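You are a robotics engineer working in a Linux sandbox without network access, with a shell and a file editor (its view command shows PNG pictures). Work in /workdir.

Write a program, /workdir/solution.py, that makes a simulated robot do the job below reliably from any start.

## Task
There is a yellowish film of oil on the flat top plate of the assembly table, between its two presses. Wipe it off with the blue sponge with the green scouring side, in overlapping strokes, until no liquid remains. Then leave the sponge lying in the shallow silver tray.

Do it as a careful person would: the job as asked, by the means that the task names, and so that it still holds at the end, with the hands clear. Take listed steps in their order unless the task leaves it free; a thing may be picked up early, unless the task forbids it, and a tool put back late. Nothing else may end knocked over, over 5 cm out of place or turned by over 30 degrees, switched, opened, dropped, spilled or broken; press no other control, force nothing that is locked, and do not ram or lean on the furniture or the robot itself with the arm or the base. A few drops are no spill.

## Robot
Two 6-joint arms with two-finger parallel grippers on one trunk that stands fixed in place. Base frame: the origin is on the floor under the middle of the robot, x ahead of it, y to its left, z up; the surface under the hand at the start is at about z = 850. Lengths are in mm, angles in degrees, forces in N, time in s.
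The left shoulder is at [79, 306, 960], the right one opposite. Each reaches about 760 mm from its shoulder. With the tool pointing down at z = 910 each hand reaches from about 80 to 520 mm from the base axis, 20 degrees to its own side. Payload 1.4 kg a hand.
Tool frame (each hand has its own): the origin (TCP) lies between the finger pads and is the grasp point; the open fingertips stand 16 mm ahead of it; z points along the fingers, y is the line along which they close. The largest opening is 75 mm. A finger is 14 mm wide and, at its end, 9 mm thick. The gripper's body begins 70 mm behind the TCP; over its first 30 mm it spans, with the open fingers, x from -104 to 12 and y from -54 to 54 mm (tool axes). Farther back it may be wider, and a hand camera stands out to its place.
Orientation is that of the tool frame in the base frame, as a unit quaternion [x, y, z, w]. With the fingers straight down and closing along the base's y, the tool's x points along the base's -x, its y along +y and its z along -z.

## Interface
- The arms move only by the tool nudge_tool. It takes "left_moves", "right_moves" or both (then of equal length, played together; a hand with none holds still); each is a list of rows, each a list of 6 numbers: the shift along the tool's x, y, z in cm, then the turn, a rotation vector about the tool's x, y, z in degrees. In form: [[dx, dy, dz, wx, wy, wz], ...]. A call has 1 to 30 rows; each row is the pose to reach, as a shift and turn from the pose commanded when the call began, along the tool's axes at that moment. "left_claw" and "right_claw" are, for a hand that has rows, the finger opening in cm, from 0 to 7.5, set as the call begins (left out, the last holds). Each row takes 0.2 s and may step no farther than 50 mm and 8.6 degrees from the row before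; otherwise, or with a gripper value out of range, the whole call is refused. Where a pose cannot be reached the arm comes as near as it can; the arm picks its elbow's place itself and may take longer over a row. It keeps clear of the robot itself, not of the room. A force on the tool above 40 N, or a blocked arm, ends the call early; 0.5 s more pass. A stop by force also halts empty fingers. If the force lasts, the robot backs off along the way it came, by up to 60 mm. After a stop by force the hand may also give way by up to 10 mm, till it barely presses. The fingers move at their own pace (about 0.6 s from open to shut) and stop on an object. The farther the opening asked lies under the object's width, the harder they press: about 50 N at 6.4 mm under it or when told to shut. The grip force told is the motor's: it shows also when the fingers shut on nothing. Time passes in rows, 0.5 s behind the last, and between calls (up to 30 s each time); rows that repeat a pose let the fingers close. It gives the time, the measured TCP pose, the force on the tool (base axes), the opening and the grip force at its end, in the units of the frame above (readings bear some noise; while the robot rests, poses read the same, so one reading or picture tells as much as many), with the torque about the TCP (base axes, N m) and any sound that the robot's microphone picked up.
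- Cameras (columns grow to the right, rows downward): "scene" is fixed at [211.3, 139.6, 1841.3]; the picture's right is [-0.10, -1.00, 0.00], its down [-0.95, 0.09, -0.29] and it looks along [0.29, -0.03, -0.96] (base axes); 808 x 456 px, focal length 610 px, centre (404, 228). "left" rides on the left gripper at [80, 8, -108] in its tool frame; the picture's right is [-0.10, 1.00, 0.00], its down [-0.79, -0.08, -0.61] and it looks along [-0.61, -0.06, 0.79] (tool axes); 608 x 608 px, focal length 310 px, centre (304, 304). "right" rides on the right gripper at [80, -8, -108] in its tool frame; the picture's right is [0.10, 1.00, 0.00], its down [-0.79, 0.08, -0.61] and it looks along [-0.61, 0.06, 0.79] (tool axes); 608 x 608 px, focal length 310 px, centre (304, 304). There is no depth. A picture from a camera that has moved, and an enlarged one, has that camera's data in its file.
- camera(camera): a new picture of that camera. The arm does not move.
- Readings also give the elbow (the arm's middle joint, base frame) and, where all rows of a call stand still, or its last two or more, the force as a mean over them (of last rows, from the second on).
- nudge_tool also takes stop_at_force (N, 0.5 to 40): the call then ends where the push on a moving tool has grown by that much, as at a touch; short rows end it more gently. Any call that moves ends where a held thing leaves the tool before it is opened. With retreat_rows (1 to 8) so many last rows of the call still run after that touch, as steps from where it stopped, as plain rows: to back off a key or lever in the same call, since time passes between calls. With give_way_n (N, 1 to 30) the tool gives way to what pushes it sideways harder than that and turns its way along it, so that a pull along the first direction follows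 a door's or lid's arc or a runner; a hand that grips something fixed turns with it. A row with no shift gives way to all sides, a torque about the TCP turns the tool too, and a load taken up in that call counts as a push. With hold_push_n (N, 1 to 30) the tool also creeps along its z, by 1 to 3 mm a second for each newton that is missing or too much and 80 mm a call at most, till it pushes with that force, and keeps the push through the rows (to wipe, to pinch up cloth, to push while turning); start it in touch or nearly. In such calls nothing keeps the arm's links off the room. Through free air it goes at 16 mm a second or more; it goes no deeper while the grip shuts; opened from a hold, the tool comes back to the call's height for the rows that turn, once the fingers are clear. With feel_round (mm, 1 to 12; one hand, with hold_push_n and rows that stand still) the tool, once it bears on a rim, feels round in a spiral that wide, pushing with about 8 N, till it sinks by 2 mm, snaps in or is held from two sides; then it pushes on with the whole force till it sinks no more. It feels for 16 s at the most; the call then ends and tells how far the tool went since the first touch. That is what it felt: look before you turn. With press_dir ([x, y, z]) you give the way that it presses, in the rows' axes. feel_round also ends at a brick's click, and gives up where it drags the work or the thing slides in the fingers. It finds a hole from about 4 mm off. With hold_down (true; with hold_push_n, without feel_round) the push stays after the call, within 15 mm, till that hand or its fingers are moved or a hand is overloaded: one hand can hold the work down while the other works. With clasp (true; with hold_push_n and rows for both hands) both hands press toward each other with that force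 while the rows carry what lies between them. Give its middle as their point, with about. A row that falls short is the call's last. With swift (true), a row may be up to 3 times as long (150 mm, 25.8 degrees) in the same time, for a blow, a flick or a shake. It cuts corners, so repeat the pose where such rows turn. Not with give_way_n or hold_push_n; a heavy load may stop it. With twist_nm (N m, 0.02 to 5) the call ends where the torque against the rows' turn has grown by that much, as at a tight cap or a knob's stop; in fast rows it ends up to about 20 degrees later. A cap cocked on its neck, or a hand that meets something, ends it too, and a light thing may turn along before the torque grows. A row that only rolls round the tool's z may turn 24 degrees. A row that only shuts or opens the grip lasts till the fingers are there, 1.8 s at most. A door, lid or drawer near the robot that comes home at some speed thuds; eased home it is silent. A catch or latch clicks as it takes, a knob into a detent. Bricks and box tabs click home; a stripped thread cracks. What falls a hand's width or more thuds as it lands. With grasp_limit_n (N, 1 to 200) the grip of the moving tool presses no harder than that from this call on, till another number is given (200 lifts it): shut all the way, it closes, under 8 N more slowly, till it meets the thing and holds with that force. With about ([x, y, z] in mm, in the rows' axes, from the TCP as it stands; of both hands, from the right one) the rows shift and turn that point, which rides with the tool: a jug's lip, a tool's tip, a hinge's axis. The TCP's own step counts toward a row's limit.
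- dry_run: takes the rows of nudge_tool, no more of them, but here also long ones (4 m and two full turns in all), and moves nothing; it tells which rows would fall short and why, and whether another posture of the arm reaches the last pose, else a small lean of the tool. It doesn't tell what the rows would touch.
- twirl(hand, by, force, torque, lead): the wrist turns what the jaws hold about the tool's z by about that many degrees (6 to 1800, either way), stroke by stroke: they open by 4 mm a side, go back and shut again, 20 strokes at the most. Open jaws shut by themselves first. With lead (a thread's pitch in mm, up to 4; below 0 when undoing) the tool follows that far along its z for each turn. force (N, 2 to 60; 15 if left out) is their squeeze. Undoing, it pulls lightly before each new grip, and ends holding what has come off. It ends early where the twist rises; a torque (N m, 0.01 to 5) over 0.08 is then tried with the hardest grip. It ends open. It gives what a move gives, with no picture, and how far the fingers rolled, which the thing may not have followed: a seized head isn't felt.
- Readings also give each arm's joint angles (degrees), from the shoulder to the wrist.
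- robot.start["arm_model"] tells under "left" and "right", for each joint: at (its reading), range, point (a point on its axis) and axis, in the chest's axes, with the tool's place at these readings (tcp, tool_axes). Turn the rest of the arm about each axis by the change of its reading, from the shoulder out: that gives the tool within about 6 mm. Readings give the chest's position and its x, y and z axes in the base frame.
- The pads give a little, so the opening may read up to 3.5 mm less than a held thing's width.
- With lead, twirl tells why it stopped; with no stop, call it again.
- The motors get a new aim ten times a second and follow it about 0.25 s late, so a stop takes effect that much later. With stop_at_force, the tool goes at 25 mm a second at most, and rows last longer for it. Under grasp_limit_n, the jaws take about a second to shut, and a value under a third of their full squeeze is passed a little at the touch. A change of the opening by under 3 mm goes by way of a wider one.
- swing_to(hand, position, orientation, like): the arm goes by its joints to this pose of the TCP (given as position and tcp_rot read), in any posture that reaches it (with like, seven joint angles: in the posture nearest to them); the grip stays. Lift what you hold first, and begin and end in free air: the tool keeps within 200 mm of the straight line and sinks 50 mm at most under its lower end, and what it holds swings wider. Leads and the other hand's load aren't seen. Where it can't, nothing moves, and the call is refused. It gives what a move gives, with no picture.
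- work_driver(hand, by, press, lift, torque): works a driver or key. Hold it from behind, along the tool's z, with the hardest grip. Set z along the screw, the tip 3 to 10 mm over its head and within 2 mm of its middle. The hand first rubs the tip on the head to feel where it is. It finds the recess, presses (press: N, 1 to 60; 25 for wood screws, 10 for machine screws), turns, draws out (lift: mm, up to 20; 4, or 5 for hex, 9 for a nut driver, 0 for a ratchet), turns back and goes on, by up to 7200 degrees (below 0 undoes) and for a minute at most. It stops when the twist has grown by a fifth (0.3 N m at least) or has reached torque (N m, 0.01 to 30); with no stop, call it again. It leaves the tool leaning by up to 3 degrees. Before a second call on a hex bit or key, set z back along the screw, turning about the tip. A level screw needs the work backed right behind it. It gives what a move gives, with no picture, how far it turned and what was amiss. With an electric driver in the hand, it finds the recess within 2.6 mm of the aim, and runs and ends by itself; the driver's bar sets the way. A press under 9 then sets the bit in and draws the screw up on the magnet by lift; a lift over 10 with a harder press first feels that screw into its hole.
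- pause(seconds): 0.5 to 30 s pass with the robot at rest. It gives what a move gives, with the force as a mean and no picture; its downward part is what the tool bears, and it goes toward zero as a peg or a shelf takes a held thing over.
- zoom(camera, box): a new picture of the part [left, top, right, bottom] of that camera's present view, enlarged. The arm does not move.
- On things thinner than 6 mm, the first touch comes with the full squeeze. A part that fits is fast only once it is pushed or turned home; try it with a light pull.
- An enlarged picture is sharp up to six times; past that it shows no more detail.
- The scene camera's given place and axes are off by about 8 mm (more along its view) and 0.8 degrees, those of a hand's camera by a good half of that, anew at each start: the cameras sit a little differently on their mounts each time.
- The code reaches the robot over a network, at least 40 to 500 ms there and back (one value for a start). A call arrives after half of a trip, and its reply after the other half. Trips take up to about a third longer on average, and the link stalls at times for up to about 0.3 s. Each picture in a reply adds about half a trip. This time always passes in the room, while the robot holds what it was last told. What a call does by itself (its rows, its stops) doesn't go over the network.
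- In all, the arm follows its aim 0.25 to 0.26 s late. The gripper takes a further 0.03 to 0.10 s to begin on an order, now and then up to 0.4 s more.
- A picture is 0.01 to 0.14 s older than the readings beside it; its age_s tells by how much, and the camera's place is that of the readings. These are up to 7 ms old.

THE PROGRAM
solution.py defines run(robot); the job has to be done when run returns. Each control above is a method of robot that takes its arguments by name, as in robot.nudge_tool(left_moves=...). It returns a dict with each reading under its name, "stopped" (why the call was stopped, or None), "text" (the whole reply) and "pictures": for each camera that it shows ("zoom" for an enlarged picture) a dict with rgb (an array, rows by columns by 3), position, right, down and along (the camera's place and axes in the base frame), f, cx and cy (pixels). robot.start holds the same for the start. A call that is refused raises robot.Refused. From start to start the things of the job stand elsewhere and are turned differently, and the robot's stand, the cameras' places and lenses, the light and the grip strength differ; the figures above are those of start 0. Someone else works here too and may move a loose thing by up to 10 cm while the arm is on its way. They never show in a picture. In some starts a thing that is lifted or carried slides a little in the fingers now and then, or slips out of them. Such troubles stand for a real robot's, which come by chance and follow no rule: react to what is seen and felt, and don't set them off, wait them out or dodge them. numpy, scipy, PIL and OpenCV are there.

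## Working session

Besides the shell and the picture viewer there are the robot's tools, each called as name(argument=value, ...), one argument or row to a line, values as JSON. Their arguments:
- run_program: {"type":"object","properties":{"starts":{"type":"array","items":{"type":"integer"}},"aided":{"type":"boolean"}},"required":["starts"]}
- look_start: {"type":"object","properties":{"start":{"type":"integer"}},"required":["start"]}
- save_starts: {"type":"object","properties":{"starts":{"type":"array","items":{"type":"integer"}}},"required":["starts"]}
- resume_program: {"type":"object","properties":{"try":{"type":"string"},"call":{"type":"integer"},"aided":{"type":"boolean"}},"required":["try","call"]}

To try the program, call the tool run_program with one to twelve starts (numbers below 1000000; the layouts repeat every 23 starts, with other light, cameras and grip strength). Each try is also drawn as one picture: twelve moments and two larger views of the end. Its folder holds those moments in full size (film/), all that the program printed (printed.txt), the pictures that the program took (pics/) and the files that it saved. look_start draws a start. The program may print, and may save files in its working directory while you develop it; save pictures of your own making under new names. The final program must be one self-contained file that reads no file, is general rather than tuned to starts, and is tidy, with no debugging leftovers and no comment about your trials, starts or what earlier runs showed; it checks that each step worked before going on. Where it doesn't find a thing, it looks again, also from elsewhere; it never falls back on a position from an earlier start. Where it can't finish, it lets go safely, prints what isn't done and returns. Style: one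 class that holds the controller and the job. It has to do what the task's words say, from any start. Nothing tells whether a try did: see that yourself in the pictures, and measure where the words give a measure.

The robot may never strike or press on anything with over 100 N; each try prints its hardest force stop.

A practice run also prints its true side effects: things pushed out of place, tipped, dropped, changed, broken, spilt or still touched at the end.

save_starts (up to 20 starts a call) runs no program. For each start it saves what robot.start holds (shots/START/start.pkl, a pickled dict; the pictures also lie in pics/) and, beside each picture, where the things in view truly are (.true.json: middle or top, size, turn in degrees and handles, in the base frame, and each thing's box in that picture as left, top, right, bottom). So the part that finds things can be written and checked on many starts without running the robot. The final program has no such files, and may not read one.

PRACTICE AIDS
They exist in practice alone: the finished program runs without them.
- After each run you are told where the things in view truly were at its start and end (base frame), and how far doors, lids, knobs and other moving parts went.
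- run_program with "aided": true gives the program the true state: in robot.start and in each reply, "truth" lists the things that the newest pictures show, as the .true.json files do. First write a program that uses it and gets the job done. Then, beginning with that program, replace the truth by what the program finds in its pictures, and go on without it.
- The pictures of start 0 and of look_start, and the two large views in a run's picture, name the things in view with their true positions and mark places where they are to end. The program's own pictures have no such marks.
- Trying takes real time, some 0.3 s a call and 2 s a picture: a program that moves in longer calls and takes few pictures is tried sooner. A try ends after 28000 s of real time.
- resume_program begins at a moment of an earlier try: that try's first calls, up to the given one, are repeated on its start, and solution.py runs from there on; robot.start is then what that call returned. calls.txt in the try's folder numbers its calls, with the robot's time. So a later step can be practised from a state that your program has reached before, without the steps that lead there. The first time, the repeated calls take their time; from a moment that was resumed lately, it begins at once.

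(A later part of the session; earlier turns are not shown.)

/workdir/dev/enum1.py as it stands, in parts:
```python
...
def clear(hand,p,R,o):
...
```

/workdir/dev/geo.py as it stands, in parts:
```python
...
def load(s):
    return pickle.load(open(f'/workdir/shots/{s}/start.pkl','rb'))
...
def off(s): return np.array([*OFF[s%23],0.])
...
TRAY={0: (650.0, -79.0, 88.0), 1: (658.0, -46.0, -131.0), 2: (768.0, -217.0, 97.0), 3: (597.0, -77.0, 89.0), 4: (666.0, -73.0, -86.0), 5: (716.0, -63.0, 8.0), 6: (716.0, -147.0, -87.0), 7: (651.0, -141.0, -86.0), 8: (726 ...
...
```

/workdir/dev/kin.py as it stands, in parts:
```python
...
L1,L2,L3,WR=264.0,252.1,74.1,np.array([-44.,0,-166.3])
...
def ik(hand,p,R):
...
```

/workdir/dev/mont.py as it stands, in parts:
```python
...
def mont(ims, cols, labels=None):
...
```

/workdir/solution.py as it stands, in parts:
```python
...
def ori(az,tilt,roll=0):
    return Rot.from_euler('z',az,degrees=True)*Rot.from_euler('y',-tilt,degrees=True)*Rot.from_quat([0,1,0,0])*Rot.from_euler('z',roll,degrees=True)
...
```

```bash
cd /workdir/dev; cat > enum2.py <<'E'
from enum1 import *
import itertools,sys
CORN=np.array([[x,y,-16] for x in(-44.7,44.7) for y in(-29.7,29.7)])
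tg=float(sys.argv[1]); dd=float(sys.argv[2]); TM=float(sys.argv[3])
for s in range(23):
    o=off(s); tx,ty,tw=TRAY[s]; w=np.radians(tw); ax=np.array([[np.cos(w),np.sin(w)],[-np.sin(w),np.cos(w)]])
    line='%2d '%s
    for hand in('right','left'):
        G=np.array(list(itertools.product(np.arange(-90,91,5),np.arange(-20,21,5),np.arange(-25,26,5))),float)
        G=G[np.hypot(G[:,1],G[:,2])<=TM]
        a,pt,rl=np.radians(G).T
        S=Rot.from_euler('ZXY',np.stack([a,rl,-pt],-1)).as_matrix()
        c=np.einsum('nij,kj->nki',S,CORN)
        flat=np.einsum('nij,kj->nki',Rot.from_euler('z',a).as_matrix(),CORN)[...,:2]@ax.T
        room=np.array([112,57])-np.abs(flat).max(1)-2.7
        best=None
        for m in(14,12,10,8,6,4,2,0,-3,-6,-10,-15,-20):
            ok=room[:,1]>=m
            if not ok.any(): continue
            for fu in np.linspace(-1,1,9):
              for fv in(-1,0,1):
                uv=np.stack([fu*(room[ok,0]-max(m,0)-5),fv*(room[ok,1]-m)],-1)
                P=np.c_[[tx,ty]+uv@ax,856-c[ok,:,2].min(1)]
                T=P+S[ok]@np.array([-dd,0,3]); R=S[ok]@ori(0,tg)
                d,j,g=clear(hand,T,R,o)
                f=(d>12)&(j>2)&(g>12)
                if f.any():
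                    tl=np.hypot(G[ok,1],G[ok,2]); i=np.argmin(np.where(f,tl,99))
                    if best is None or tl[i]<best[1]: best=(m,tl[i],G[ok][i],d[i],j[i],g[i])
            if best: break
        line+=' | %s '%hand[0]+('m %3d tilt %2d %-18s d %3d j %2d g %2d'%best if best else ' '*50)
    print(line)
E
python3 enum2.py 45 30 0;echo; python3 enum2.py 45 30 20
```

```text
 0  | r m   8 tilt  0 [-5.  0.  0.]      d  22 j 47 g 31 | l m   8 tilt  0 [-5.  0.  0.]      d  51 j  7 g 31
 1  | r m  14 tilt  0 [35.  0.  0.]      d  39 j  2 g 31 | l m   8 tilt  0 [-40.   0.   0.]   d  15 j  7 g 31
 2  | r m -20 tilt  0 [5. 0. 0.]         d  13 j  5 g 31 | l                                                   
 3  | r m   8 tilt  0 [0. 0. 0.]         d  14 j 67 g 31 | l m  12 tilt  0 [-75.   0.   0.]   d  41 j  2 g 31
 4  | r m   8 tilt  0 [5. 0. 0.]         d  46 j 13 g 31 | l m   2 tilt  0 [-15.   0.   0.]   d  12 j 11 g 31
 5  | r m  14 tilt  0 [5. 0. 0.]         d  15 j 30 g 31 | l                                                   
 6  | r m   8 tilt  0 [5. 0. 0.]         d  79 j  4 g 31 | l                                                   
 7  | r m   8 tilt  0 [5. 0. 0.]         d  88 j 43 g 31 | l m -20 tilt  0 [-40.   0.   0.]   d  83 j  2 g 31
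 8  | r m   8 tilt  0 [25.  0.  0.]      d  25 j 19 g 31 | l                                                   
 9  | r m   8 tilt  0 [5. 0. 0.]         d  26 j 59 g 31 | l m   4 tilt  0 [-50.   0.   0.]   d  16 j  6 g 31
10  | r m   8 tilt  0 [-35.   0.   0.]   d  19 j 16 g 31 | l                                                   
11  | r m   4 tilt  0 [-15.   0.   0.]   d  16 j  6 g 31 | l                                                   
12  | r m  14 tilt  0 [25.  0.  0.]      d  12 j 29 g 31 | l                                                   
13  | r m  14 tilt  0 [45.  0.  0.]      d  13 j 24 g 31 | l                                                   
14  | r                                                    | l m  14 tilt  0 [-5.  0.  0.]      d  13 j 37 g 31
15  | r m   2 tilt  0 [5. 0. 0.]         d  18 j  6 g 31 | l m -20 tilt  0 [-15.   0.   0.]   d  16 j  9 g 31
16  | r m -10 tilt  0 [30.  0.  0.]      d  58 j  4 g 31 | l m  14 tilt  0 [-25.   0.   0.]   d  21 j  3 g 31
17  | r m -15 tilt  0 [30.  0.  0.]      d  17 j  4 g 31 | l m -10 tilt  0 [15.  0.  0.]      d  12 j 18 g 31
18  | r m  14 tilt  0 [10.  0.  0.]      d  51 j  5 g 31 | l                                                   
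19  | r m   8 tilt  0 [40.  0.  0.]      d  87 j 45 g 31 | l m  14 tilt  0 [-55.   0.   0.]   d  17 j 26 g 31
20  | r m  14 tilt  0 [0. 0. 0.]         d  17 j  7 g 31 | l m  14 tilt  0 [-20.   0.   0.]   d  49 j  4 g 31
21  | r m   2 tilt  0 [25.  0.  0.]      d  44 j  2 g 31 | l                                                   
22  | r                                                    | l m   8 tilt  0 [-15.   0.   0.]   d  14 j  7 g 31

 0  | r m  14 tilt 10 [ 75.   0. -10.]   d  12 j 15 g 36 | l m  10 tilt 18 [-70.  10.  15.]   d  19 j  5 g 14
 1  | r m  14 tilt  0 [35.  0.  0.]      d  39 j  2 g 31 | l m   8 tilt  0 [-40.   0.   0.]   d  15 j  7 g 31
 2  | r m   8 tilt 18 [  5.  10. -15.]   d  13 j 17 g 14 | l                                                   
 3  | r m  14 tilt  5 [75. -5.  0.]      d  14 j 10 g 50 | l m  14 tilt  5 [-80.   0.   5.]   d  48 j  2 g 34
 4  | r m  10 tilt 15 [ 75.   5. -15.]   d  13 j 19 g 26 | l m   8 tilt  5 [5. 5. 0.]         d  30 j  6 g 19
 5  | r m  14 tilt  0 [5. 0. 0.]         d  15 j 30 g 31 | l                                                   
 6  | r m   8 tilt  0 [5. 0. 0.]         d  79 j  4 g 31 | l                                                   
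 7  | r m  10 tilt 20 [-65.   0.  20.]   d  36 j  8 g 34 | l m  12 tilt 18 [-70.  10.  15.]   d  45 j  8 g 14
 8  | r m   8 tilt  0 [25.  0.  0.]      d  25 j 19 g 31 | l                                                   
 9  | r m  14 tilt 20 [-70.   0.  20.]   d  43 j 10 g 34 | l m  14 tilt 15 [-70.   0.  15.]   d  20 j  2 g 37
10  | r m  12 tilt 20 [ 35.   0. -20.]   d  15 j 31 g 34 | l                                                   
11  | r m   8 tilt  5 [-20.   5.   0.]   d  31 j  7 g 19 | l                                                   
12  | r m  14 tilt  0 [25.  0.  0.]      d  12 j 29 g 31 | l m   8 tilt 18 [-55.  10.  15.]   d  38 j  4 g 14
13  | r m  14 tilt  0 [45.  0.  0.]      d  13 j 24 g 31 | l m   6 tilt 18 [-35.  10.  15.]   d  15 j  4 g 14
14  | r m  -3 tilt 18 [10. 10. 15.]      d  65 j  2 g 14 | l m  14 tilt  0 [-5.  0.  0.]      d  13 j 37 g 31
15  | r m  14 tilt 11 [ 60.   5. -10.]   d  54 j  5 g 24 | l m   8 tilt 18 [-15.  10.  15.]   d  16 j 16 g 14
16  | r m  10 tilt 18 [-10.  10.  15.]   d  60 j  2 g 14 | l m  14 tilt  0 [-25.   0.   0.]   d  21 j  3 g 31
17  | r m   8 tilt 11 [ 55.   5. -10.]   d  13 j  2 g 24 | l m   2 tilt 18 [ 40.  10. -15.]   d  12 j 24 g 14
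18  | r m  14 tilt  0 [10.  0.  0.]      d  51 j  5 g 31 | l                                                   
19  | r m  14 tilt 15 [-35.   0.  15.]   d  68 j 13 g 37 | l m  14 tilt  0 [-55.   0.   0.]   d  17 j 26 g 31
20  | r m  14 tilt  0 [0. 0. 0.]         d  17 j  7 g 31 | l m  14 tilt  0 [-20.   0.   0.]   d  49 j  4 g 31
21  | r m   8 tilt  5 [30.  5.  0.]      d  41 j 17 g 19 | l                                                   
22  | r m  10 tilt 18 [ 55.  10. -15.]   d  39 j  9 g 14 | l m   8 tilt  0 [-15.   0.   0.]   d  14 j  7 g 31
```

```bash
cd /workdir/dev; cat > lib1.py <<'E'
import numpy as np, cv2, pickle
from scipy.spatial.transform import Rotation as Rot
from scipy.optimize import least_squares
np.set_printoptions(precision=1,suppress=True)
def ori(az,tilt,side=0.):
    return Rot.from_euler('ZXY',[az,side,180-tilt],degrees=True).as_matrix()
def proj(p,P):
    d=np.asarray(P,float)-p['position']; z=d@p['along']
    return np.stack([p['cx']+p['f']*(d@p['right'])/z,p['cy']+p['f']*(d@p['down'])/z],-1)
def back(p,uv,z):
    uv=np.asarray(uv,float)
    r=p['along']+((uv[...,0:1]-p['cx'])*p['right']+(uv[...,1:2]-p['cy'])*p['down'])/p['f']
    return p['position']+r*((z-p['position'][2])/r[...,2:3])
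def sponge_of(t):
    t=[x for x in t if x['name']=='sponge'][0]
    C=np.array(t['corners']); e=[C[(i+1)%4]-C[i] for i in range(4)]; L=[np.hypot(*v[:2]) for v in e]; v=e[int(np.argmax(L))]
    return np.array(t['centre']),np.degrees(np.arctan2(v[1],v[0]))%180
class B:
    def __init__(s,robot):
        s.r=robot; s.last=robot.start; s.cmd={h:s.pose(h) for h in('left','right')}; s.log=[]
    def pose(s,h): return np.array(s.last[h+'_position']),Rot.from_quat(s.last[h+'_tcp_rot']).as_matrix()
    def rep(s,h,tag=''):
        r=s.last; p,R=s.pose(h)
        t=[x for x in r.get('truth',[]) if x['name']=='sponge']
        print('%-8s t%.1f'%(tag,r['time_s']),p,'err',p-s.cmd[h][0],np.degrees(Rot.from_matrix(R@s.cmd[h][1].T).as_rotvec()),'F',r[h+'_force'],'open',r[h+'_opening'],r[h+'_grip_force'],r['stopped'] or '',(t[0]['centre'],t[0]['top_z']) if t else '',[ (k,v) for k,v in r.items() if ' ' in k and not any(w in k for w in('joint','chest','mean'))])
    def swing(s,h,p,R):
        s.last=s.r.swing_to(hand=h,position=[float(a) for a in p],orientation=list(Rot.from_matrix(R).as_quat())); s.cmd[h]=(np.array(p,float),R); s.rep(h,'swing')
    def path(s,h,pts,R=None,step=20,hold=1,claw=None,tag='move',**kw):
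        p0,R0=s.cmd[h]; R=R0 if R is None else R
        P=[p0]+[np.array(p,float) for p in pts]; rows=[]
        w=Rot.from_matrix(R0.T@R).as_rotvec(degrees=True)
        for a,b in zip(P,P[1:]):
            n=max(1,int(np.ceil(np.linalg.norm(b-a)/step)),int(np.ceil(np.linalg.norm(w)/6/len(pts))))
            rows+=[a+(b-a)*(i+1)/n for i in range(n)]
        rows=[[*(R0.T@(p-p0)/10),*(w*(i+1)/len(rows))] for i,p in enumerate(rows)]
        rows+=[rows[-1]]*hold
        if claw is not None: kw[h+'_claw']=claw
        s.last=s.r.nudge_tool(**{h+'_moves':[[float(a) for a in r] for r in rows]},**kw); s.cmd[h]=(P[-1],R); s.rep(h,tag)
    def shift(s,h,d,**kw): s.path(h,[s.cmd[h][0]+d],**kw)
    def cam(s,c,tag=''):
        r=s.r.camera(camera=c); s.log.append((tag,c,{k:v for k,v in s.last.items()},r['pictures'][c],r.get('truth'))); return r['pictures'][c]
    def zoom(s,P,size=250,tag=''):
        p=s.r.start['pictures']['scene']; u,v=proj(p,P); k=size/2*p['f']/((P-p['position'])@p['along'])
        r=s.r.zoom(camera='scene',box=[int(max(0,u-k*1.77)),int(max(0,v-k)),int(min(808,u+k*1.77)),int(min(456,v+k))]); s.log.append((tag,'zoom',dict(s.last),r['pictures']['zoom'],r.get('truth'))); return r['pictures']['zoom']
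    def save(s): pickle.dump(s.log,open('log.pkl','wb'))
E
cat > t.py <<'E'
def run(robot):
    b=B(robot); h='right'
    c,yaw=sponge_of(robot.start['truth'])
    b.path(h,[[390,-120,930]],step=30)
    u=np.array([np.cos(np.radians(yaw)),np.sin(np.radians(yaw)),0])
    for tilt,bk,up in((20,100,110),(30,70,80),(40,60,70),(45,50,50),(45,10,45)):
        b.swing(h,c-u*bk+[0,0,up],ori(yaw,tilt)); b.cam(h)
    b.zoom(c)
    b.save()
E
cat lib1.py t.py > ../solution.py
```

```text
(no output)
```

run_program(
  starts=[0],
  aided=true,
)

```text
start 0: the program ran to its end; ended at 12 s after 12 calls; force stops 0; side effects: sponge was laid on the spill, not wiped over it; picture: runs/006_start0/film.png
truly, at the start (base frame, mm): sponge middle [459.0, 102.0, 866.0]; weighing tray top [650.0, -79.0, 854.0], turned 88.0 degrees; weighing tray middle [650.0, -79.0, 858.0], turned 88.0 degrees; right press ram middle [778.0, -286.0, 948.0], slid to 0.0 (shut 0.0, open 50.0)
truly, at the end (base frame, mm): sponge middle [459.0, 102.0, 866.0]; weighing tray top [650.0, -79.0, 854.0], turned 88.0 degrees; weighing tray middle [650.0, -79.0, 858.0], turned 88.0 degrees; left press ram middle [795.0, 180.0, 950.0], slid to 0.0 (shut 0.0, open 50.0)
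truly, parts that move: right press ram slides from 0 (shut) to 50 (open) mm: 0 at the start, 0 to 0 on the way, 0 at the end; left press ram slides from 0 (shut) to 50 (open) mm: 0 at the start, 0 to 0 on the way, 0 at the end
move     t2.0 [ 391.2 -119.5  926.6] err [ 1.2  0.5 -3.4] [0.3 0.3 0.1] F [6.0, 2.0, 0.4] open 75.1 0.0  ([459.0, 102.0, 866.0], 882.0) []
swing    t3.3 [416.8   8.9 977.2] err [-0.7 -2.1  1.2] [-0.1 -0.1 -0.6] F [-7.9, -7.2, -4.6] open 75.1 0.1  ([459.0, 102.0, 866.0], 882.0) []
swing    t5.2 [430.5  36.8 936.4] err [ 0.6 -1.5 -9.6] [-1.3  0.7  0.1] F [7.6, 6.3, 1.4] open 75.1 0.0  ([459.0, 102.0, 866.0], 882.0) []
swing    t7.0 [434.2  48.  931.1] err [ 0.1  0.6 -4.9] [-0.7  0.2  0.4] F [5.6, 5.4, 2.0] open 75.1 0.1  ([459.0, 102.0, 866.0], 882.0) []
swing    t8.7 [437.5  57.7 912.7] err [-0.7  1.2 -3.3] [-0.7  0.3  0.3] F [3.8, 3.8, 1.9] open 75.1 0.0  ([459.0, 102.0, 866.0], 882.0) []
swing    t10.5 [455.9  90.7 916. ] err [ 1.1 -2.2  5. ] [ 0.4 -0.5  0.1] F [-6.6, -6.4, -1.4] open 75.1 0.1  ([459.0, 102.0, 866.0], 882.0) []
```

```bash
cd /workdir/dev; cat > view.py <<'E'
from geo import *; from mont import mont
import sys,glob
def view(run,sel=None,cols=3,out='a.png',scale=1):
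    log=pickle.load(open(glob.glob(f'/workdir/runs/{run}*/log.pkl')[0],'rb'))
    ims=[];lab=[]
    for i,(tag,c,r,p,t) in enumerate(log):
        if sel and i not in sel: continue
        im=p['rgb'].copy()
        if c!='zoom' and c!='scene': im=im[::-1,::-1].copy()
        if im.shape[1]>608: im=cv2.resize(im,(608,343),interpolation=cv2.INTER_AREA) if scale else im
        ims.append(im); lab.append(f'{i} {tag} {c}')
    mont(ims,cols,lab).save(out)
if __name__=='__main__': view(sys.argv[1],[int(a) for a in sys.argv[2:]])
E
python3 view.py 006
```

```text
(no output)
```

View /workdir/dev/a.png

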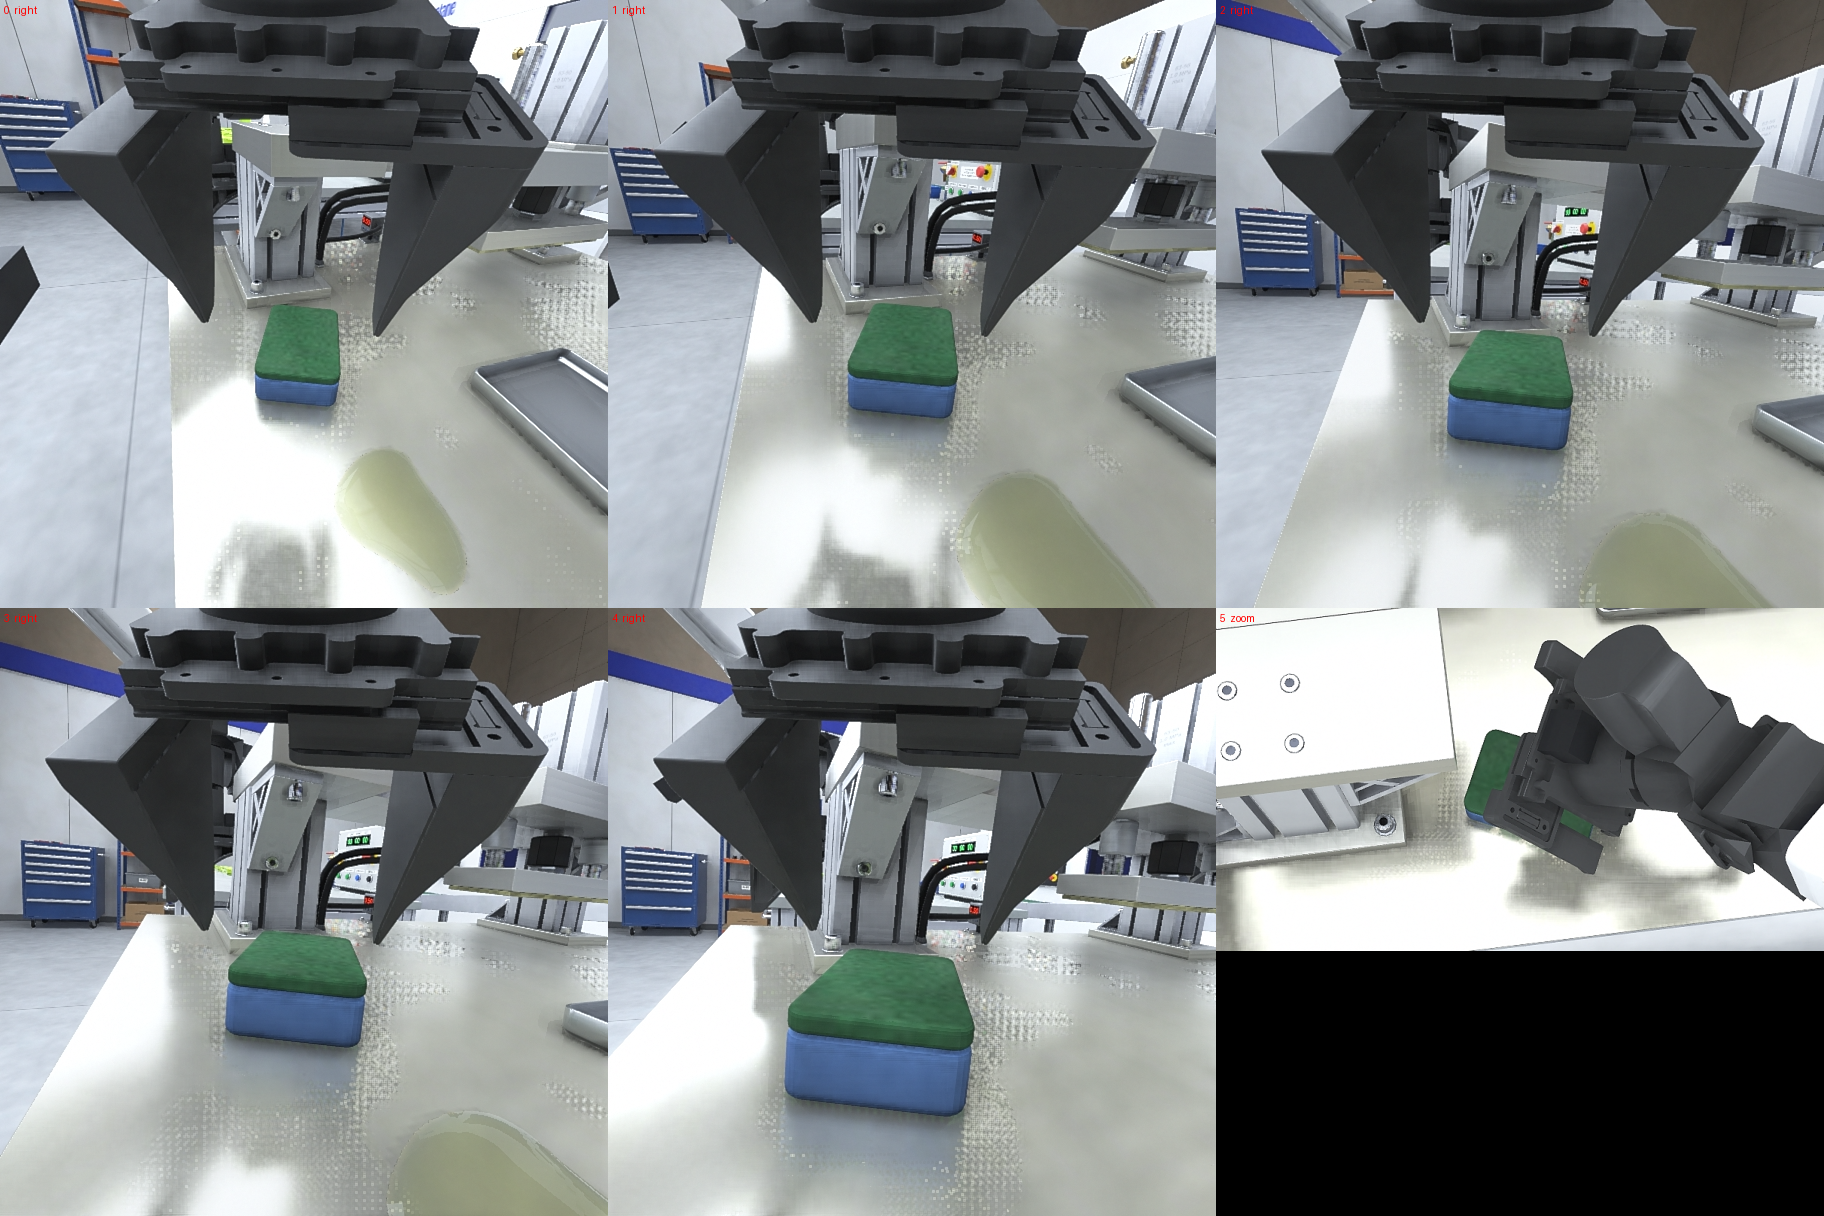

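```bash
cd /workdir/dev; cat > fit.py <<'E'
from lib1 import *
def slab(L,W,r,e,z0,z1):
    a=np.radians(np.arange(0,91,22.5)); pts=[]
    for z,i in((z0,e),(z0+.3*e,.3*e),(z0+e,0),(z1-e,0),(z1-.3*e,.3*e),(z1,e)):
        for sx in(-1,1):
            for sy in(-1,1):
                pts.append(np.stack([sx*(L/2-r+(r-i)*np.cos(a)),sy*(W/2-r+(r-i)*np.sin(a)),z+0*a],-1))
    return np.concatenate(pts)
def outside(pts,uv):
    h=uv[cv2.convexHull(uv.astype(np.float32),returnPoints=False)[:,0]]
    e=np.roll(h,-1,0)-h; n=np.stack([e[:,1],-e[:,0]],-1); n/=np.linalg.norm(n,axis=1,keepdims=True)+1e-9
    return (pts@n.T-(h*n).sum(1)).max(1)
def masks(rgb):
    f=cv2.GaussianBlur(rgb.astype(np.float32),(0,0),.8)+4; r,g,b=f[...,0],f[...,1],f[...,2]
    gr=(g-np.maximum(r,b*.85))/g; bl=(b-r)/b
    green=(gr>.17)&(g>b)&(g>1.25*r); blue=(bl>.33)&(b>=g)
    return green,blue
def outlines(rgb):
    green,blue=masks(rgb)
    n,lab,st,_=cv2.connectedComponentsWithStats(green.astype(np.uint8)); k=1+np.argmax(st[1:,4]); G=lab==k
    n,lab=cv2.connectedComponents(cv2.morphologyEx((G|blue).astype(np.uint8),cv2.MORPH_CLOSE,np.ones((3,3)))); A=lab==np.bincount(lab[G]).argmax()
    out=[]
    for m in(G,A):
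        c=max(cv2.findContours(m.astype(np.uint8),cv2.RETR_EXTERNAL,cv2.CHAIN_APPROX_NONE)[0],key=len)[:,0]+.5
        out.append(c[::max(1,len(c)//150)])
    return out
if __name__=='__main__':
    log=[l for l in pickle.load(open('../runs/006_start0/log.pkl','rb')) if l[1]=='right']
    O=[outlines(l[3]['rgb']) for l in log]
    c,yaw=sponge_of(log[0][4])
    def res(x):
        W,r,e,zg,H,ins=x[:6]; Gs=slab(95,W,r,e,zg,H); As=np.r_[Gs,slab(95-ins,W-ins,r,e,0,zg)]; out=[]
        for i,(l,o) in enumerate(zip(log,O)):
            q=x[6+6*i:12+6*i]; R=Rot.from_rotvec(q[3:],degrees=True).as_matrix()@Rot.from_euler('z',yaw,degrees=True).as_matrix()
            for m,pts in zip((Gs,As),o): out.append(outside(pts,proj(l[3],(m-[0,0,16])@R.T+c+q[:3]))+.5)
        return np.concatenate(out)
    r=least_squares(res,np.r_[65,8,2,23,32,0,np.zeros(30)],loss='soft_l1',f_scale=.5,diff_step=None,x_scale=1)
    print(r.x[:6],np.std(r.fun)); print(r.x[6:].reshape(-1,6))
    from mont import mont
    ims=[]
    for l,o in zip(log,O):
        im=cv2.resize(l[3]['rgb'],None,fx=3,fy=3,interpolation=cv2.INTER_CUBIC)
        for pts,col in zip(o,((255,0,0),(255,255,0))):
            for p in pts: cv2.circle(im,(int(p[0]*3),int(p[1]*3)),1,col,-1)
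        ims.append(im[270:1000,600:1320])
    mont(ims[::2],3).save('a.png')
E
time python3 fit.py
```

```text
[63.8  8.1  0.9 23.4 29.8  0.1] 0.34682420317970436
[[-10.4  -1.2   7.3  -0.3   2.4   1.5]
 [ -8.   -1.3   8.   -0.    1.7   1.3]
 [ -6.9  -2.5   6.7   0.1   1.4   1.3]
 [ -5.9  -2.7   5.8   0.2   1.3   1.4]
 [ -7.3  -0.9   6.2   0.    1.3   1.7]]
real	0m3.704s
user	0m5.079s
sys	0m0.426s
```

View /workdir/dev/a.png

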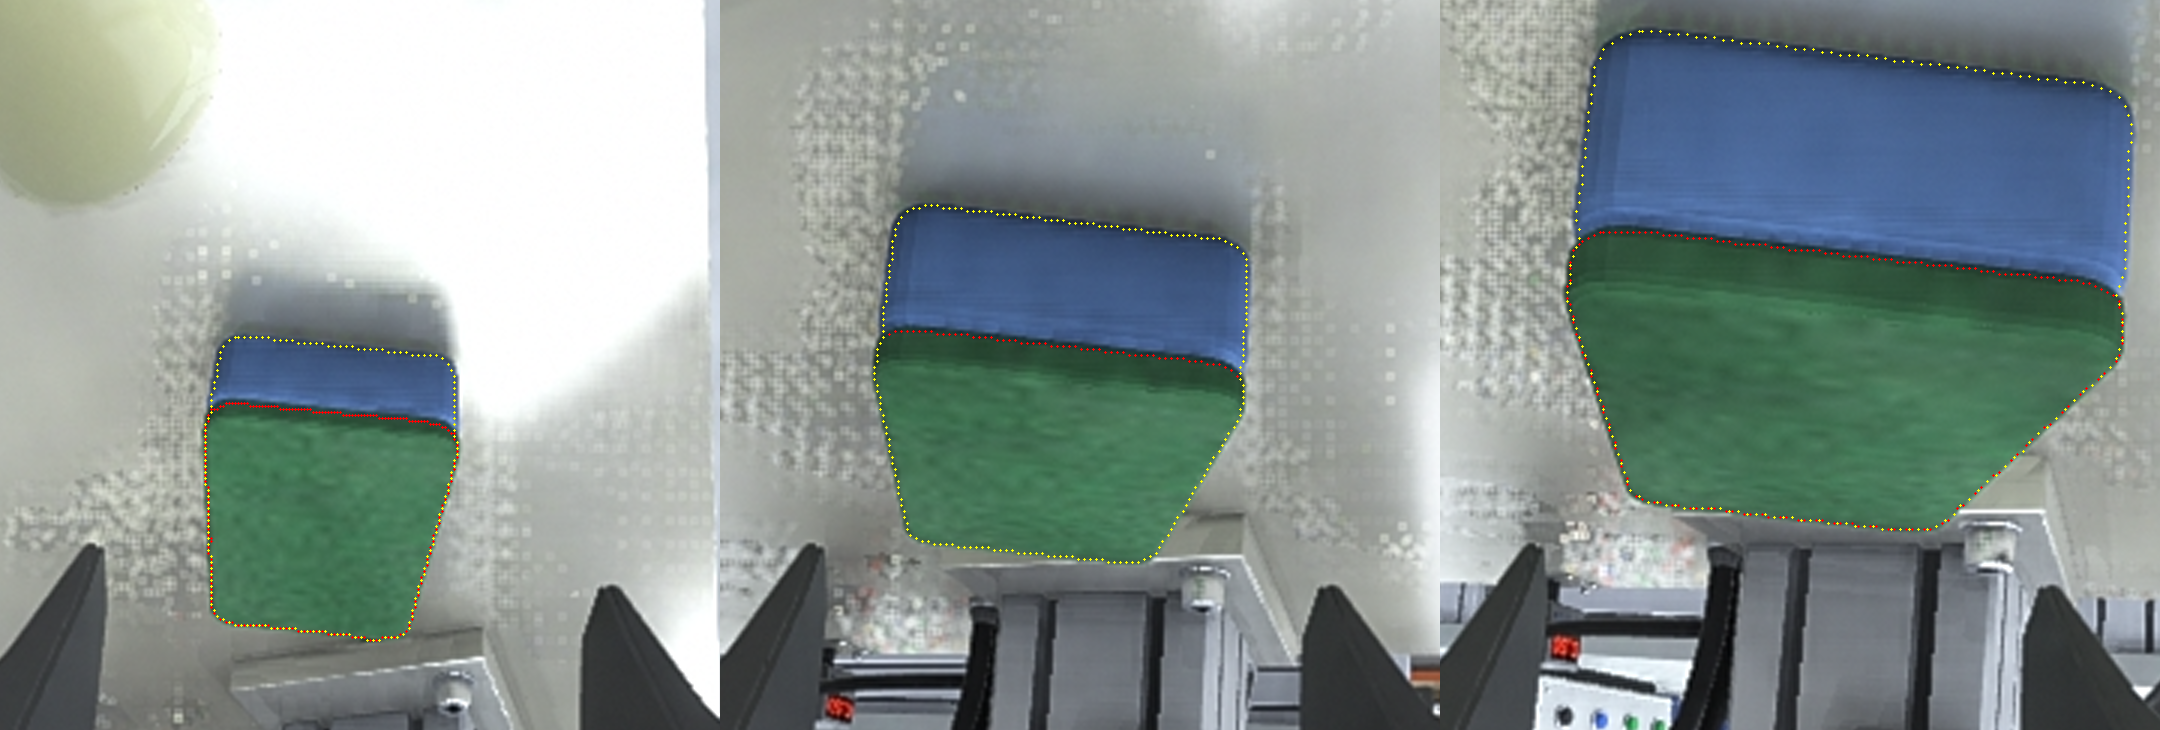

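```bash
cd /workdir/dev; python3 - <<'E'
from geo import *; from mont import mont
from scipy.spatial.transform import Rotation as Rot
np.set_printoptions(precision=2,suppress=True,linewidth=160)
ims=[]
for s in range(12):
    d=load(s)
    for h in('right','left'):
        p=d['pictures'][h]; R=Rot.from_quat(d[h+'_tcp_rot']).as_matrix(); t=np.array(d[h+'_position'])
        if s<8: print(s,h,R.T@(p['position']-t),R.T@p['along'],R.T@p['right'],p['f'],p['rgb'].shape,d[h+'_opening'],d['pictures']['scene']['f'])
        im=cv2.resize(p['rgb'],None,fx=2,fy=2,interpolation=cv2.INTER_CUBIC)
        for y in(-37.5,37.5):
            for x,z in((-7,16),(7,16),(0,0),(7,0)):
                u=proj(p,t+R@[x,y,z]); cv2.circle(im,(int(u[0]*2),int(u[1]*2)),2,(255,0,0),-1)
        ims.append(im[480:680,370:870])
mont(ims,4).save('a.png')
E
```

```text
0 right [  80.07   -7.87 -107.48] [-0.61  0.06  0.79] [0.1  0.99 0.  ] 309.7 (608, 608, 3) 75.1 610.1
0 left [  80.08    7.45 -108.85] [-0.61 -0.06  0.79] [-0.1  1.   0. ] 309.7 (608, 608, 3) 74.5 610.1
1 right [  79.04   -7.76 -107.44] [-0.61  0.06  0.79] [ 0.1  1.  -0. ] 309.7 (608, 608, 3) 74.9 626.4
1 left [  79.16    8.23 -109.15] [-0.61 -0.06  0.79] [-0.1  1.   0. ] 309.7 (608, 608, 3) 74.9 626.4
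2 right [  79.39   -8.13 -107.33] [-0.61  0.06  0.79] [ 0.1  1.  -0. ] 309.7 (608, 608, 3) 75.2 590.0
2 left [  80.31    7.85 -108.03] [-0.61 -0.06  0.79] [-0.1  1.  -0. ] 309.7 (608, 608, 3) 75.1 590.0
3 right [  79.13   -8.43 -107.5 ] [-0.61  0.06  0.79] [ 0.1  1.  -0. ] 309.7 (608, 608, 3) 75.3 584.2
3 left [  79.32    8.17 -108.77] [-0.61 -0.06  0.79] [-0.1  1.  -0. ] 309.7 (608, 608, 3) 74.9 584.2
4 right [  79.33   -7.87 -107.41] [-0.61  0.06  0.79] [ 0.1  1.  -0. ] 309.7 (608, 608, 3) 75.2 573.8
4 left [  79.14    7.8  -108.81] [-0.61 -0.06  0.79] [-0.1  1.   0. ] 309.7 (608, 608, 3) 75.1 573.8
5 right [  80.13   -8.01 -107.49] [-0.61  0.06  0.79] [0.1 1.  0. ] 309.7 (608, 608, 3) 74.9 626.4
5 left [  80.13    7.37 -109.09] [-0.61 -0.06  0.79] [-0.1  1.   0. ] 309.7 (608, 608, 3) 74.9 626.4
6 right [  79.84   -8.03 -107.41] [-0.61  0.06  0.79] [ 0.1  1.  -0. ] 309.7 (608, 608, 3) 75.2 566.1
6 left [  80.06    7.65 -108.84] [-0.61 -0.06  0.79] [-0.1  1.  -0. ] 309.7 (608, 608, 3) 75.0 566.1
7 right [  80.04   -7.92 -107.43] [-0.61  0.06  0.79] [0.1 1.  0. ] 309.7 (608, 608, 3) 75.1 499.8
7 left [  80.06    7.33 -109.08] [-0.61 -0.06  0.79] [-0.1  1.  -0. ] 309.7 (608, 608, 3) 74.8 499.8
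```

View /workdir/dev/a.png

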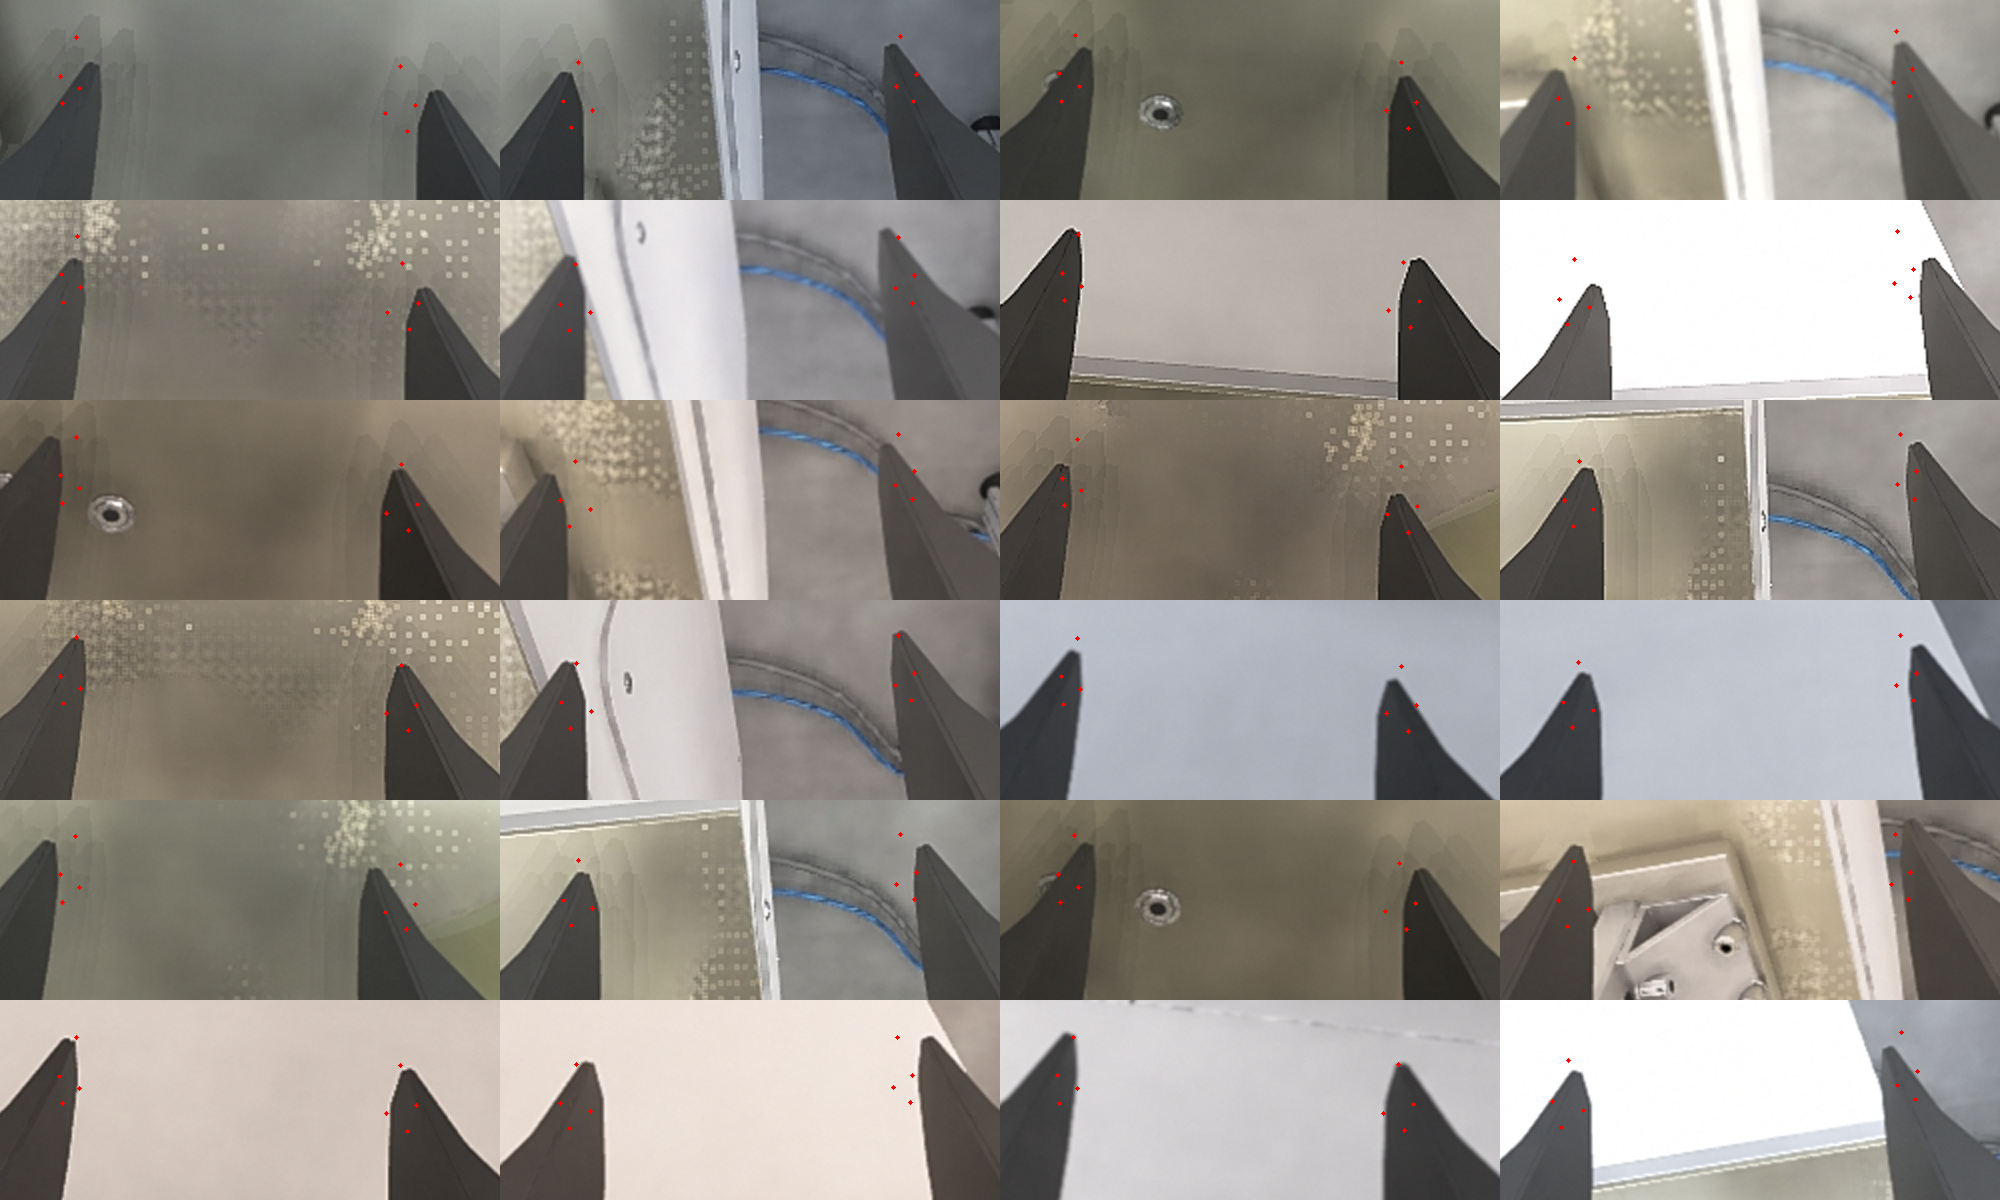

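```bash
cd /workdir/dev; python3 - <<'E'
from geo import *
from scipy.spatial.transform import Rotation as Rot
np.set_printoptions(precision=1,suppress=True,linewidth=160)
for s,h in((3,'right'),(10,'right'),(3,'left'),(10,'left')):
    d=load(s); p=d['pictures'][h]
    g=cv2.cvtColor(p['rgb'],cv2.COLOR_RGB2GRAY)
    if h=='left': g=g[:,::-1]
    g=cv2.resize(g,None,fx=4,fy=4,interpolation=cv2.INTER_LINEAR).astype(float)
    for u0,u1 in((170,270),(350,460)):
        w=g[240*4:330*4,u0*4:u1*4]; m=w<(w[:40].mean()+np.percentile(w,8))/2
        top=np.argmax(m.sum(1)>2); c=np.nonzero(m[top+4])[0].mean()
        print(s,h,(u0+c/4,240+top/4),[(k,*((np.nonzero(m[top+4*k])[0][[0,-1]]-c)/4).round(1).tolist()) for k in(1,3,6,10,15,20,25,30,36)])
E
```

```text
3 right (np.float64(220.125), np.float64(254.25)) [(1, -2.1, 2.1), (3, -4.1, 4.6), (6, -6.4, 4.6), (10, -9.6, 5.4), (15, -14.1, 5.6), (20, -18.1, 5.6), (25, -22.4, 5.6), (30, -26.4, 4.9), (36, -32.4, 4.4)]
3 right (np.float64(393.75), np.float64(269.0)) [(1, -3.0, 3.0), (3, -3.8, 4.8), (6, -4.8, 7.0), (10, -6.0, 10.0), (15, -7.8, 13.8), (20, -8.8, 17.2), (25, -9.5, 21.0), (30, -9.5, 25.0), (36, -9.5, 29.8)]
10 right (np.float64(218.0), np.float64(259.25)) [(1, -2.2, 2.2), (3, -4.0, 4.5), (6, -6.5, 4.8), (10, -9.8, 5.0), (15, -13.8, 5.5), (20, -18.0, 5.5), (25, -22.2, 5.5), (30, -26.2, 4.8), (36, -32.0, 3.8)]
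10 right (np.float64(389.125), np.float64(274.5)) [(1, -2.9, 2.9), (3, -4.1, 4.4), (6, -5.1, 6.6), (10, -6.1, 9.4), (15, -7.9, 12.9), (20, -8.9, 16.6), (25, -9.1, 19.9), (30, -9.1, 23.6), (36, -9.4, 27.9)]Traceback (most recent call last):
  File "<stdin>", line 12, in <module>
IndexError: index 0 is out of bounds for axis 0 with size 0
```

```bash
cd /workdir/dev; cat > tips.py <<'E'
import numpy as np, cv2
# outline of the two fingertips in the right hand's picture: row under the apex, left and right edge (px)
TIPS=[((220.,262.),[(1,-2.1,2.1),(3,-4,4.5),(6,-6.4,4.7),(15,-14,5.5),(25,-22.3,5.5),(36,-32.2,4.1)]),
      ((391.,277.),[(1,-3,3),(3,-4,4.6),(6,-5,6.8),(15,-7.8,13.3),(25,-9.3,20.5),(36,-9.4,29)])]
def tips(p,hand):
    g=np.log(cv2.cvtColor(p['rgb'],cv2.COLOR_RGB2GRAY).astype(np.float32)+10)
    if hand=='left': g=g[:,::-1]
    g=cv2.resize(g,None,fx=2,fy=2); out=[]
    for (u,v),o in TIPS:
        o=np.array(o); rows=np.arange(2,37,2.)
        pts=[(0,0,0,-1)]*5+[(np.interp(r,o[:,0],o[:,k]),r,s,0) for r in rows for k,s in((1,-1),(2,1))]
        W=48
        def win(x,y):
            a,b=int(round(2*(u+x))),int(round(2*(v+y))); return g[b-W:b+W+1,a-W:a+W+1]
        sc=sum(np.tanh((win(x+1.5*nx,y+1.5*ny)-win(x-1.5*nx,y-1.5*ny))/.4) for x,y,nx,ny in pts)/len(pts)
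        sc=cv2.GaussianBlur(sc,(0,0),1.5)
        j,i=np.unravel_index(sc.argmax(),sc.shape)
        x=u+(i-W)/2+.25; out.append((x if hand=='right' else 608-x,v+(j-W)/2+.25,sc.max()))
    return np.array(out)
if __name__=='__main__':
    from geo import *
    from scipy.spatial.transform import Rotation as Rot
    np.set_printoptions(precision=1,suppress=True,linewidth=160)
    for h in('right','left'):
        A=[];X=[]
        for s in range(52):
            d=load(s); p=d['pictures'][h]; t=tips(p,h); A.append(t.ravel())
            R=Rot.from_quat(d[h+'_tcp_rot']).as_matrix(); T=np.array(d[h+'_position'])
            q={'position':R.T@(p['position']-T),**{k:R.T@p[k] for k in('right','down','along')},**{k:p[k] for k in('f','cx','cy')}}
            X.append(back(q,t[:,:2],14).ravel())
        A=np.array(A);X=np.array(X); print(h,A.mean(0),A.std(0),A[:,[2,5]].min(0),(A[:,3:5]-A[:,:2]).std(0)); print(X.mean(0),X.std(0),(X[:,3:5]-X[:,:2]).std(0))
E
python3 tips.py
```

```text
right [218.9 261.9   0.8 387.9 276.9   0.8] [6.5 7.1 0.1 5.7 6.5 0.1] [0.5 0.7] [5.6 1.6]
[  6.2 -39.   14.    5.9  38.5  14. ] [3.6 2.8 0.  3.6 2.8 0. ] [0.7 2.6]
left [390.8 260.4   0.7 221.3 275.1   0.8] [8.1 5.8 0.1 8.  5.3 0.1] [0.4 0.6] [7.  1.8]
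[  6.1  40.   14.    5.9 -38.3  14. ] [2.9 3.6 0.  2.9 3.8 0. ] [0.8 3.2]
```

```bash
cd /workdir/dev; python3 - <<'E'
import re
lib=open('lib1.py').read()
kin=open('kin.py').read(); kin=kin[kin.index('L1,L2'):kin.index("if __name__")]
fit=open('fit.py').read(); fit=fit[fit.index('def slab'):fit.index("if __name__")]
tp=open('tips.py').read(); tp=tp[tp.index('# outline'):tp.index("if __name__")]
ex='''
GS=slab(95,63.8,8,1,23.4,29.8)-[0,0,15]; AS=np.r_[GS,slab(95,63.8,8,1,0,23.4)-[0,0,15]]
def fitsp(p,c,R0):
    o=outlines(p['rgb'])
    def res(q):
        R=Rot.from_rotvec(q[3:],degrees=True).as_matrix()@R0
        return np.concatenate([outside(pts,proj(p,m@R.T+c+q[:3]))+.5 for m,pts in zip((GS,AS),o)])
    r=least_squares(res,np.zeros(6),loss='soft_l1',f_scale=.5)
    r=least_squares(res,r.x,loss='cauchy',f_scale=.7)
    print('   fit',r.x,'rms',np.median(abs(r.fun)).round(2))
    return c+r.x[:3],Rot.from_rotvec(r.x[3:],degrees=True).as_matrix()@R0
def camfix(b,h,p):
    T,R=b.pose(h); t=tips(p,h); A=np.zeros((3,3)); v=np.zeros(3)
    for (uu,vv,_),y in zip(t,(-38.9,38.9) if h=='right' else(38.9,-38.9)):
        r=R.T@(p['along']+((uu-p['cx'])*p['right']+(vv-p['cy'])*p['down'])/p['f']); r/=np.linalg.norm(r)
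        M=np.eye(3)-np.outer(r,r); A+=M; v+=M@[6,y,14]
    C=np.linalg.solve(A,v); print('   cam',C,R.T@(p['position']-T),t[:,2]); return C
def settle(b,h,p,R,tol=1.5,n=5):
    for i in range(n):
        q,Q=b.pose(h)
        if np.linalg.norm(p-q)<tol: break
        b.path(h,[b.cmd[h][0]+p-q],R@Q.T@b.cmd[h][1],tag='settle')
'''
lib=lib.replace("r['stopped'] or '',","r['stopped'] or '','lag',np.array2string(ik(h,*s.cmd[h])[0]-np.delete(r[h+'_joint angles'],2),precision=2),")
open('lib2.py','w').write(lib+kin+fit+tp+ex)
E
cat > t.py <<'E'
def run(robot):
    b=B(robot); h='right'
    c,yaw=sponge_of(robot.start['truth']); oil=np.array([465,-35,850.])
    b.zoom(oil,200,'before')
    b.path(h,[[390,-120,930]],step=30)
    S=Rot.from_euler('z',yaw,degrees=True).as_matrix(); G=ori(0,42)
    b.swing(h,c+S@[-40,0,60],S@G); p=b.cam(h); C=camfix(b,h,p)
    def look(c,S):
        p=dict(b.cam(h)); T,R=b.pose(h); p['position']=T+R@C
        return fitsp(p,c,S)
    c,S=look(c,S)
    b.path(h,[c+S@[-20,0,40]],S@G); settle(b,h,c+S@[-20,0,40],S@G)
    c,S=look(c,S)
    for z in(22,4):
        q,Q=b.pose(h); b.path(h,[b.cmd[h][0]+c+S@[-12,0,z]-q],S@G@Q.T@b.cmd[h][1],step=8); settle(b,h,c+S@[-12,0,z],S@G,2,2)
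    b.cam(h,'straddle')
    for w in(6.2,5.8,5.2,4.6):
        b.shift(h,0,hold=3,claw=w,tag='grip'); b.cam(h,'grip%g'%w)
    b.shift(h,np.array([0,0,30.])); b.cam(h,'lifted'); b.zoom(c,200)
    print([t for t in b.last['truth'] if t['name']=='sponge'])
    b.save()
E
cat lib2.py t.py > ../solution.py
```

```text
(no output)
```

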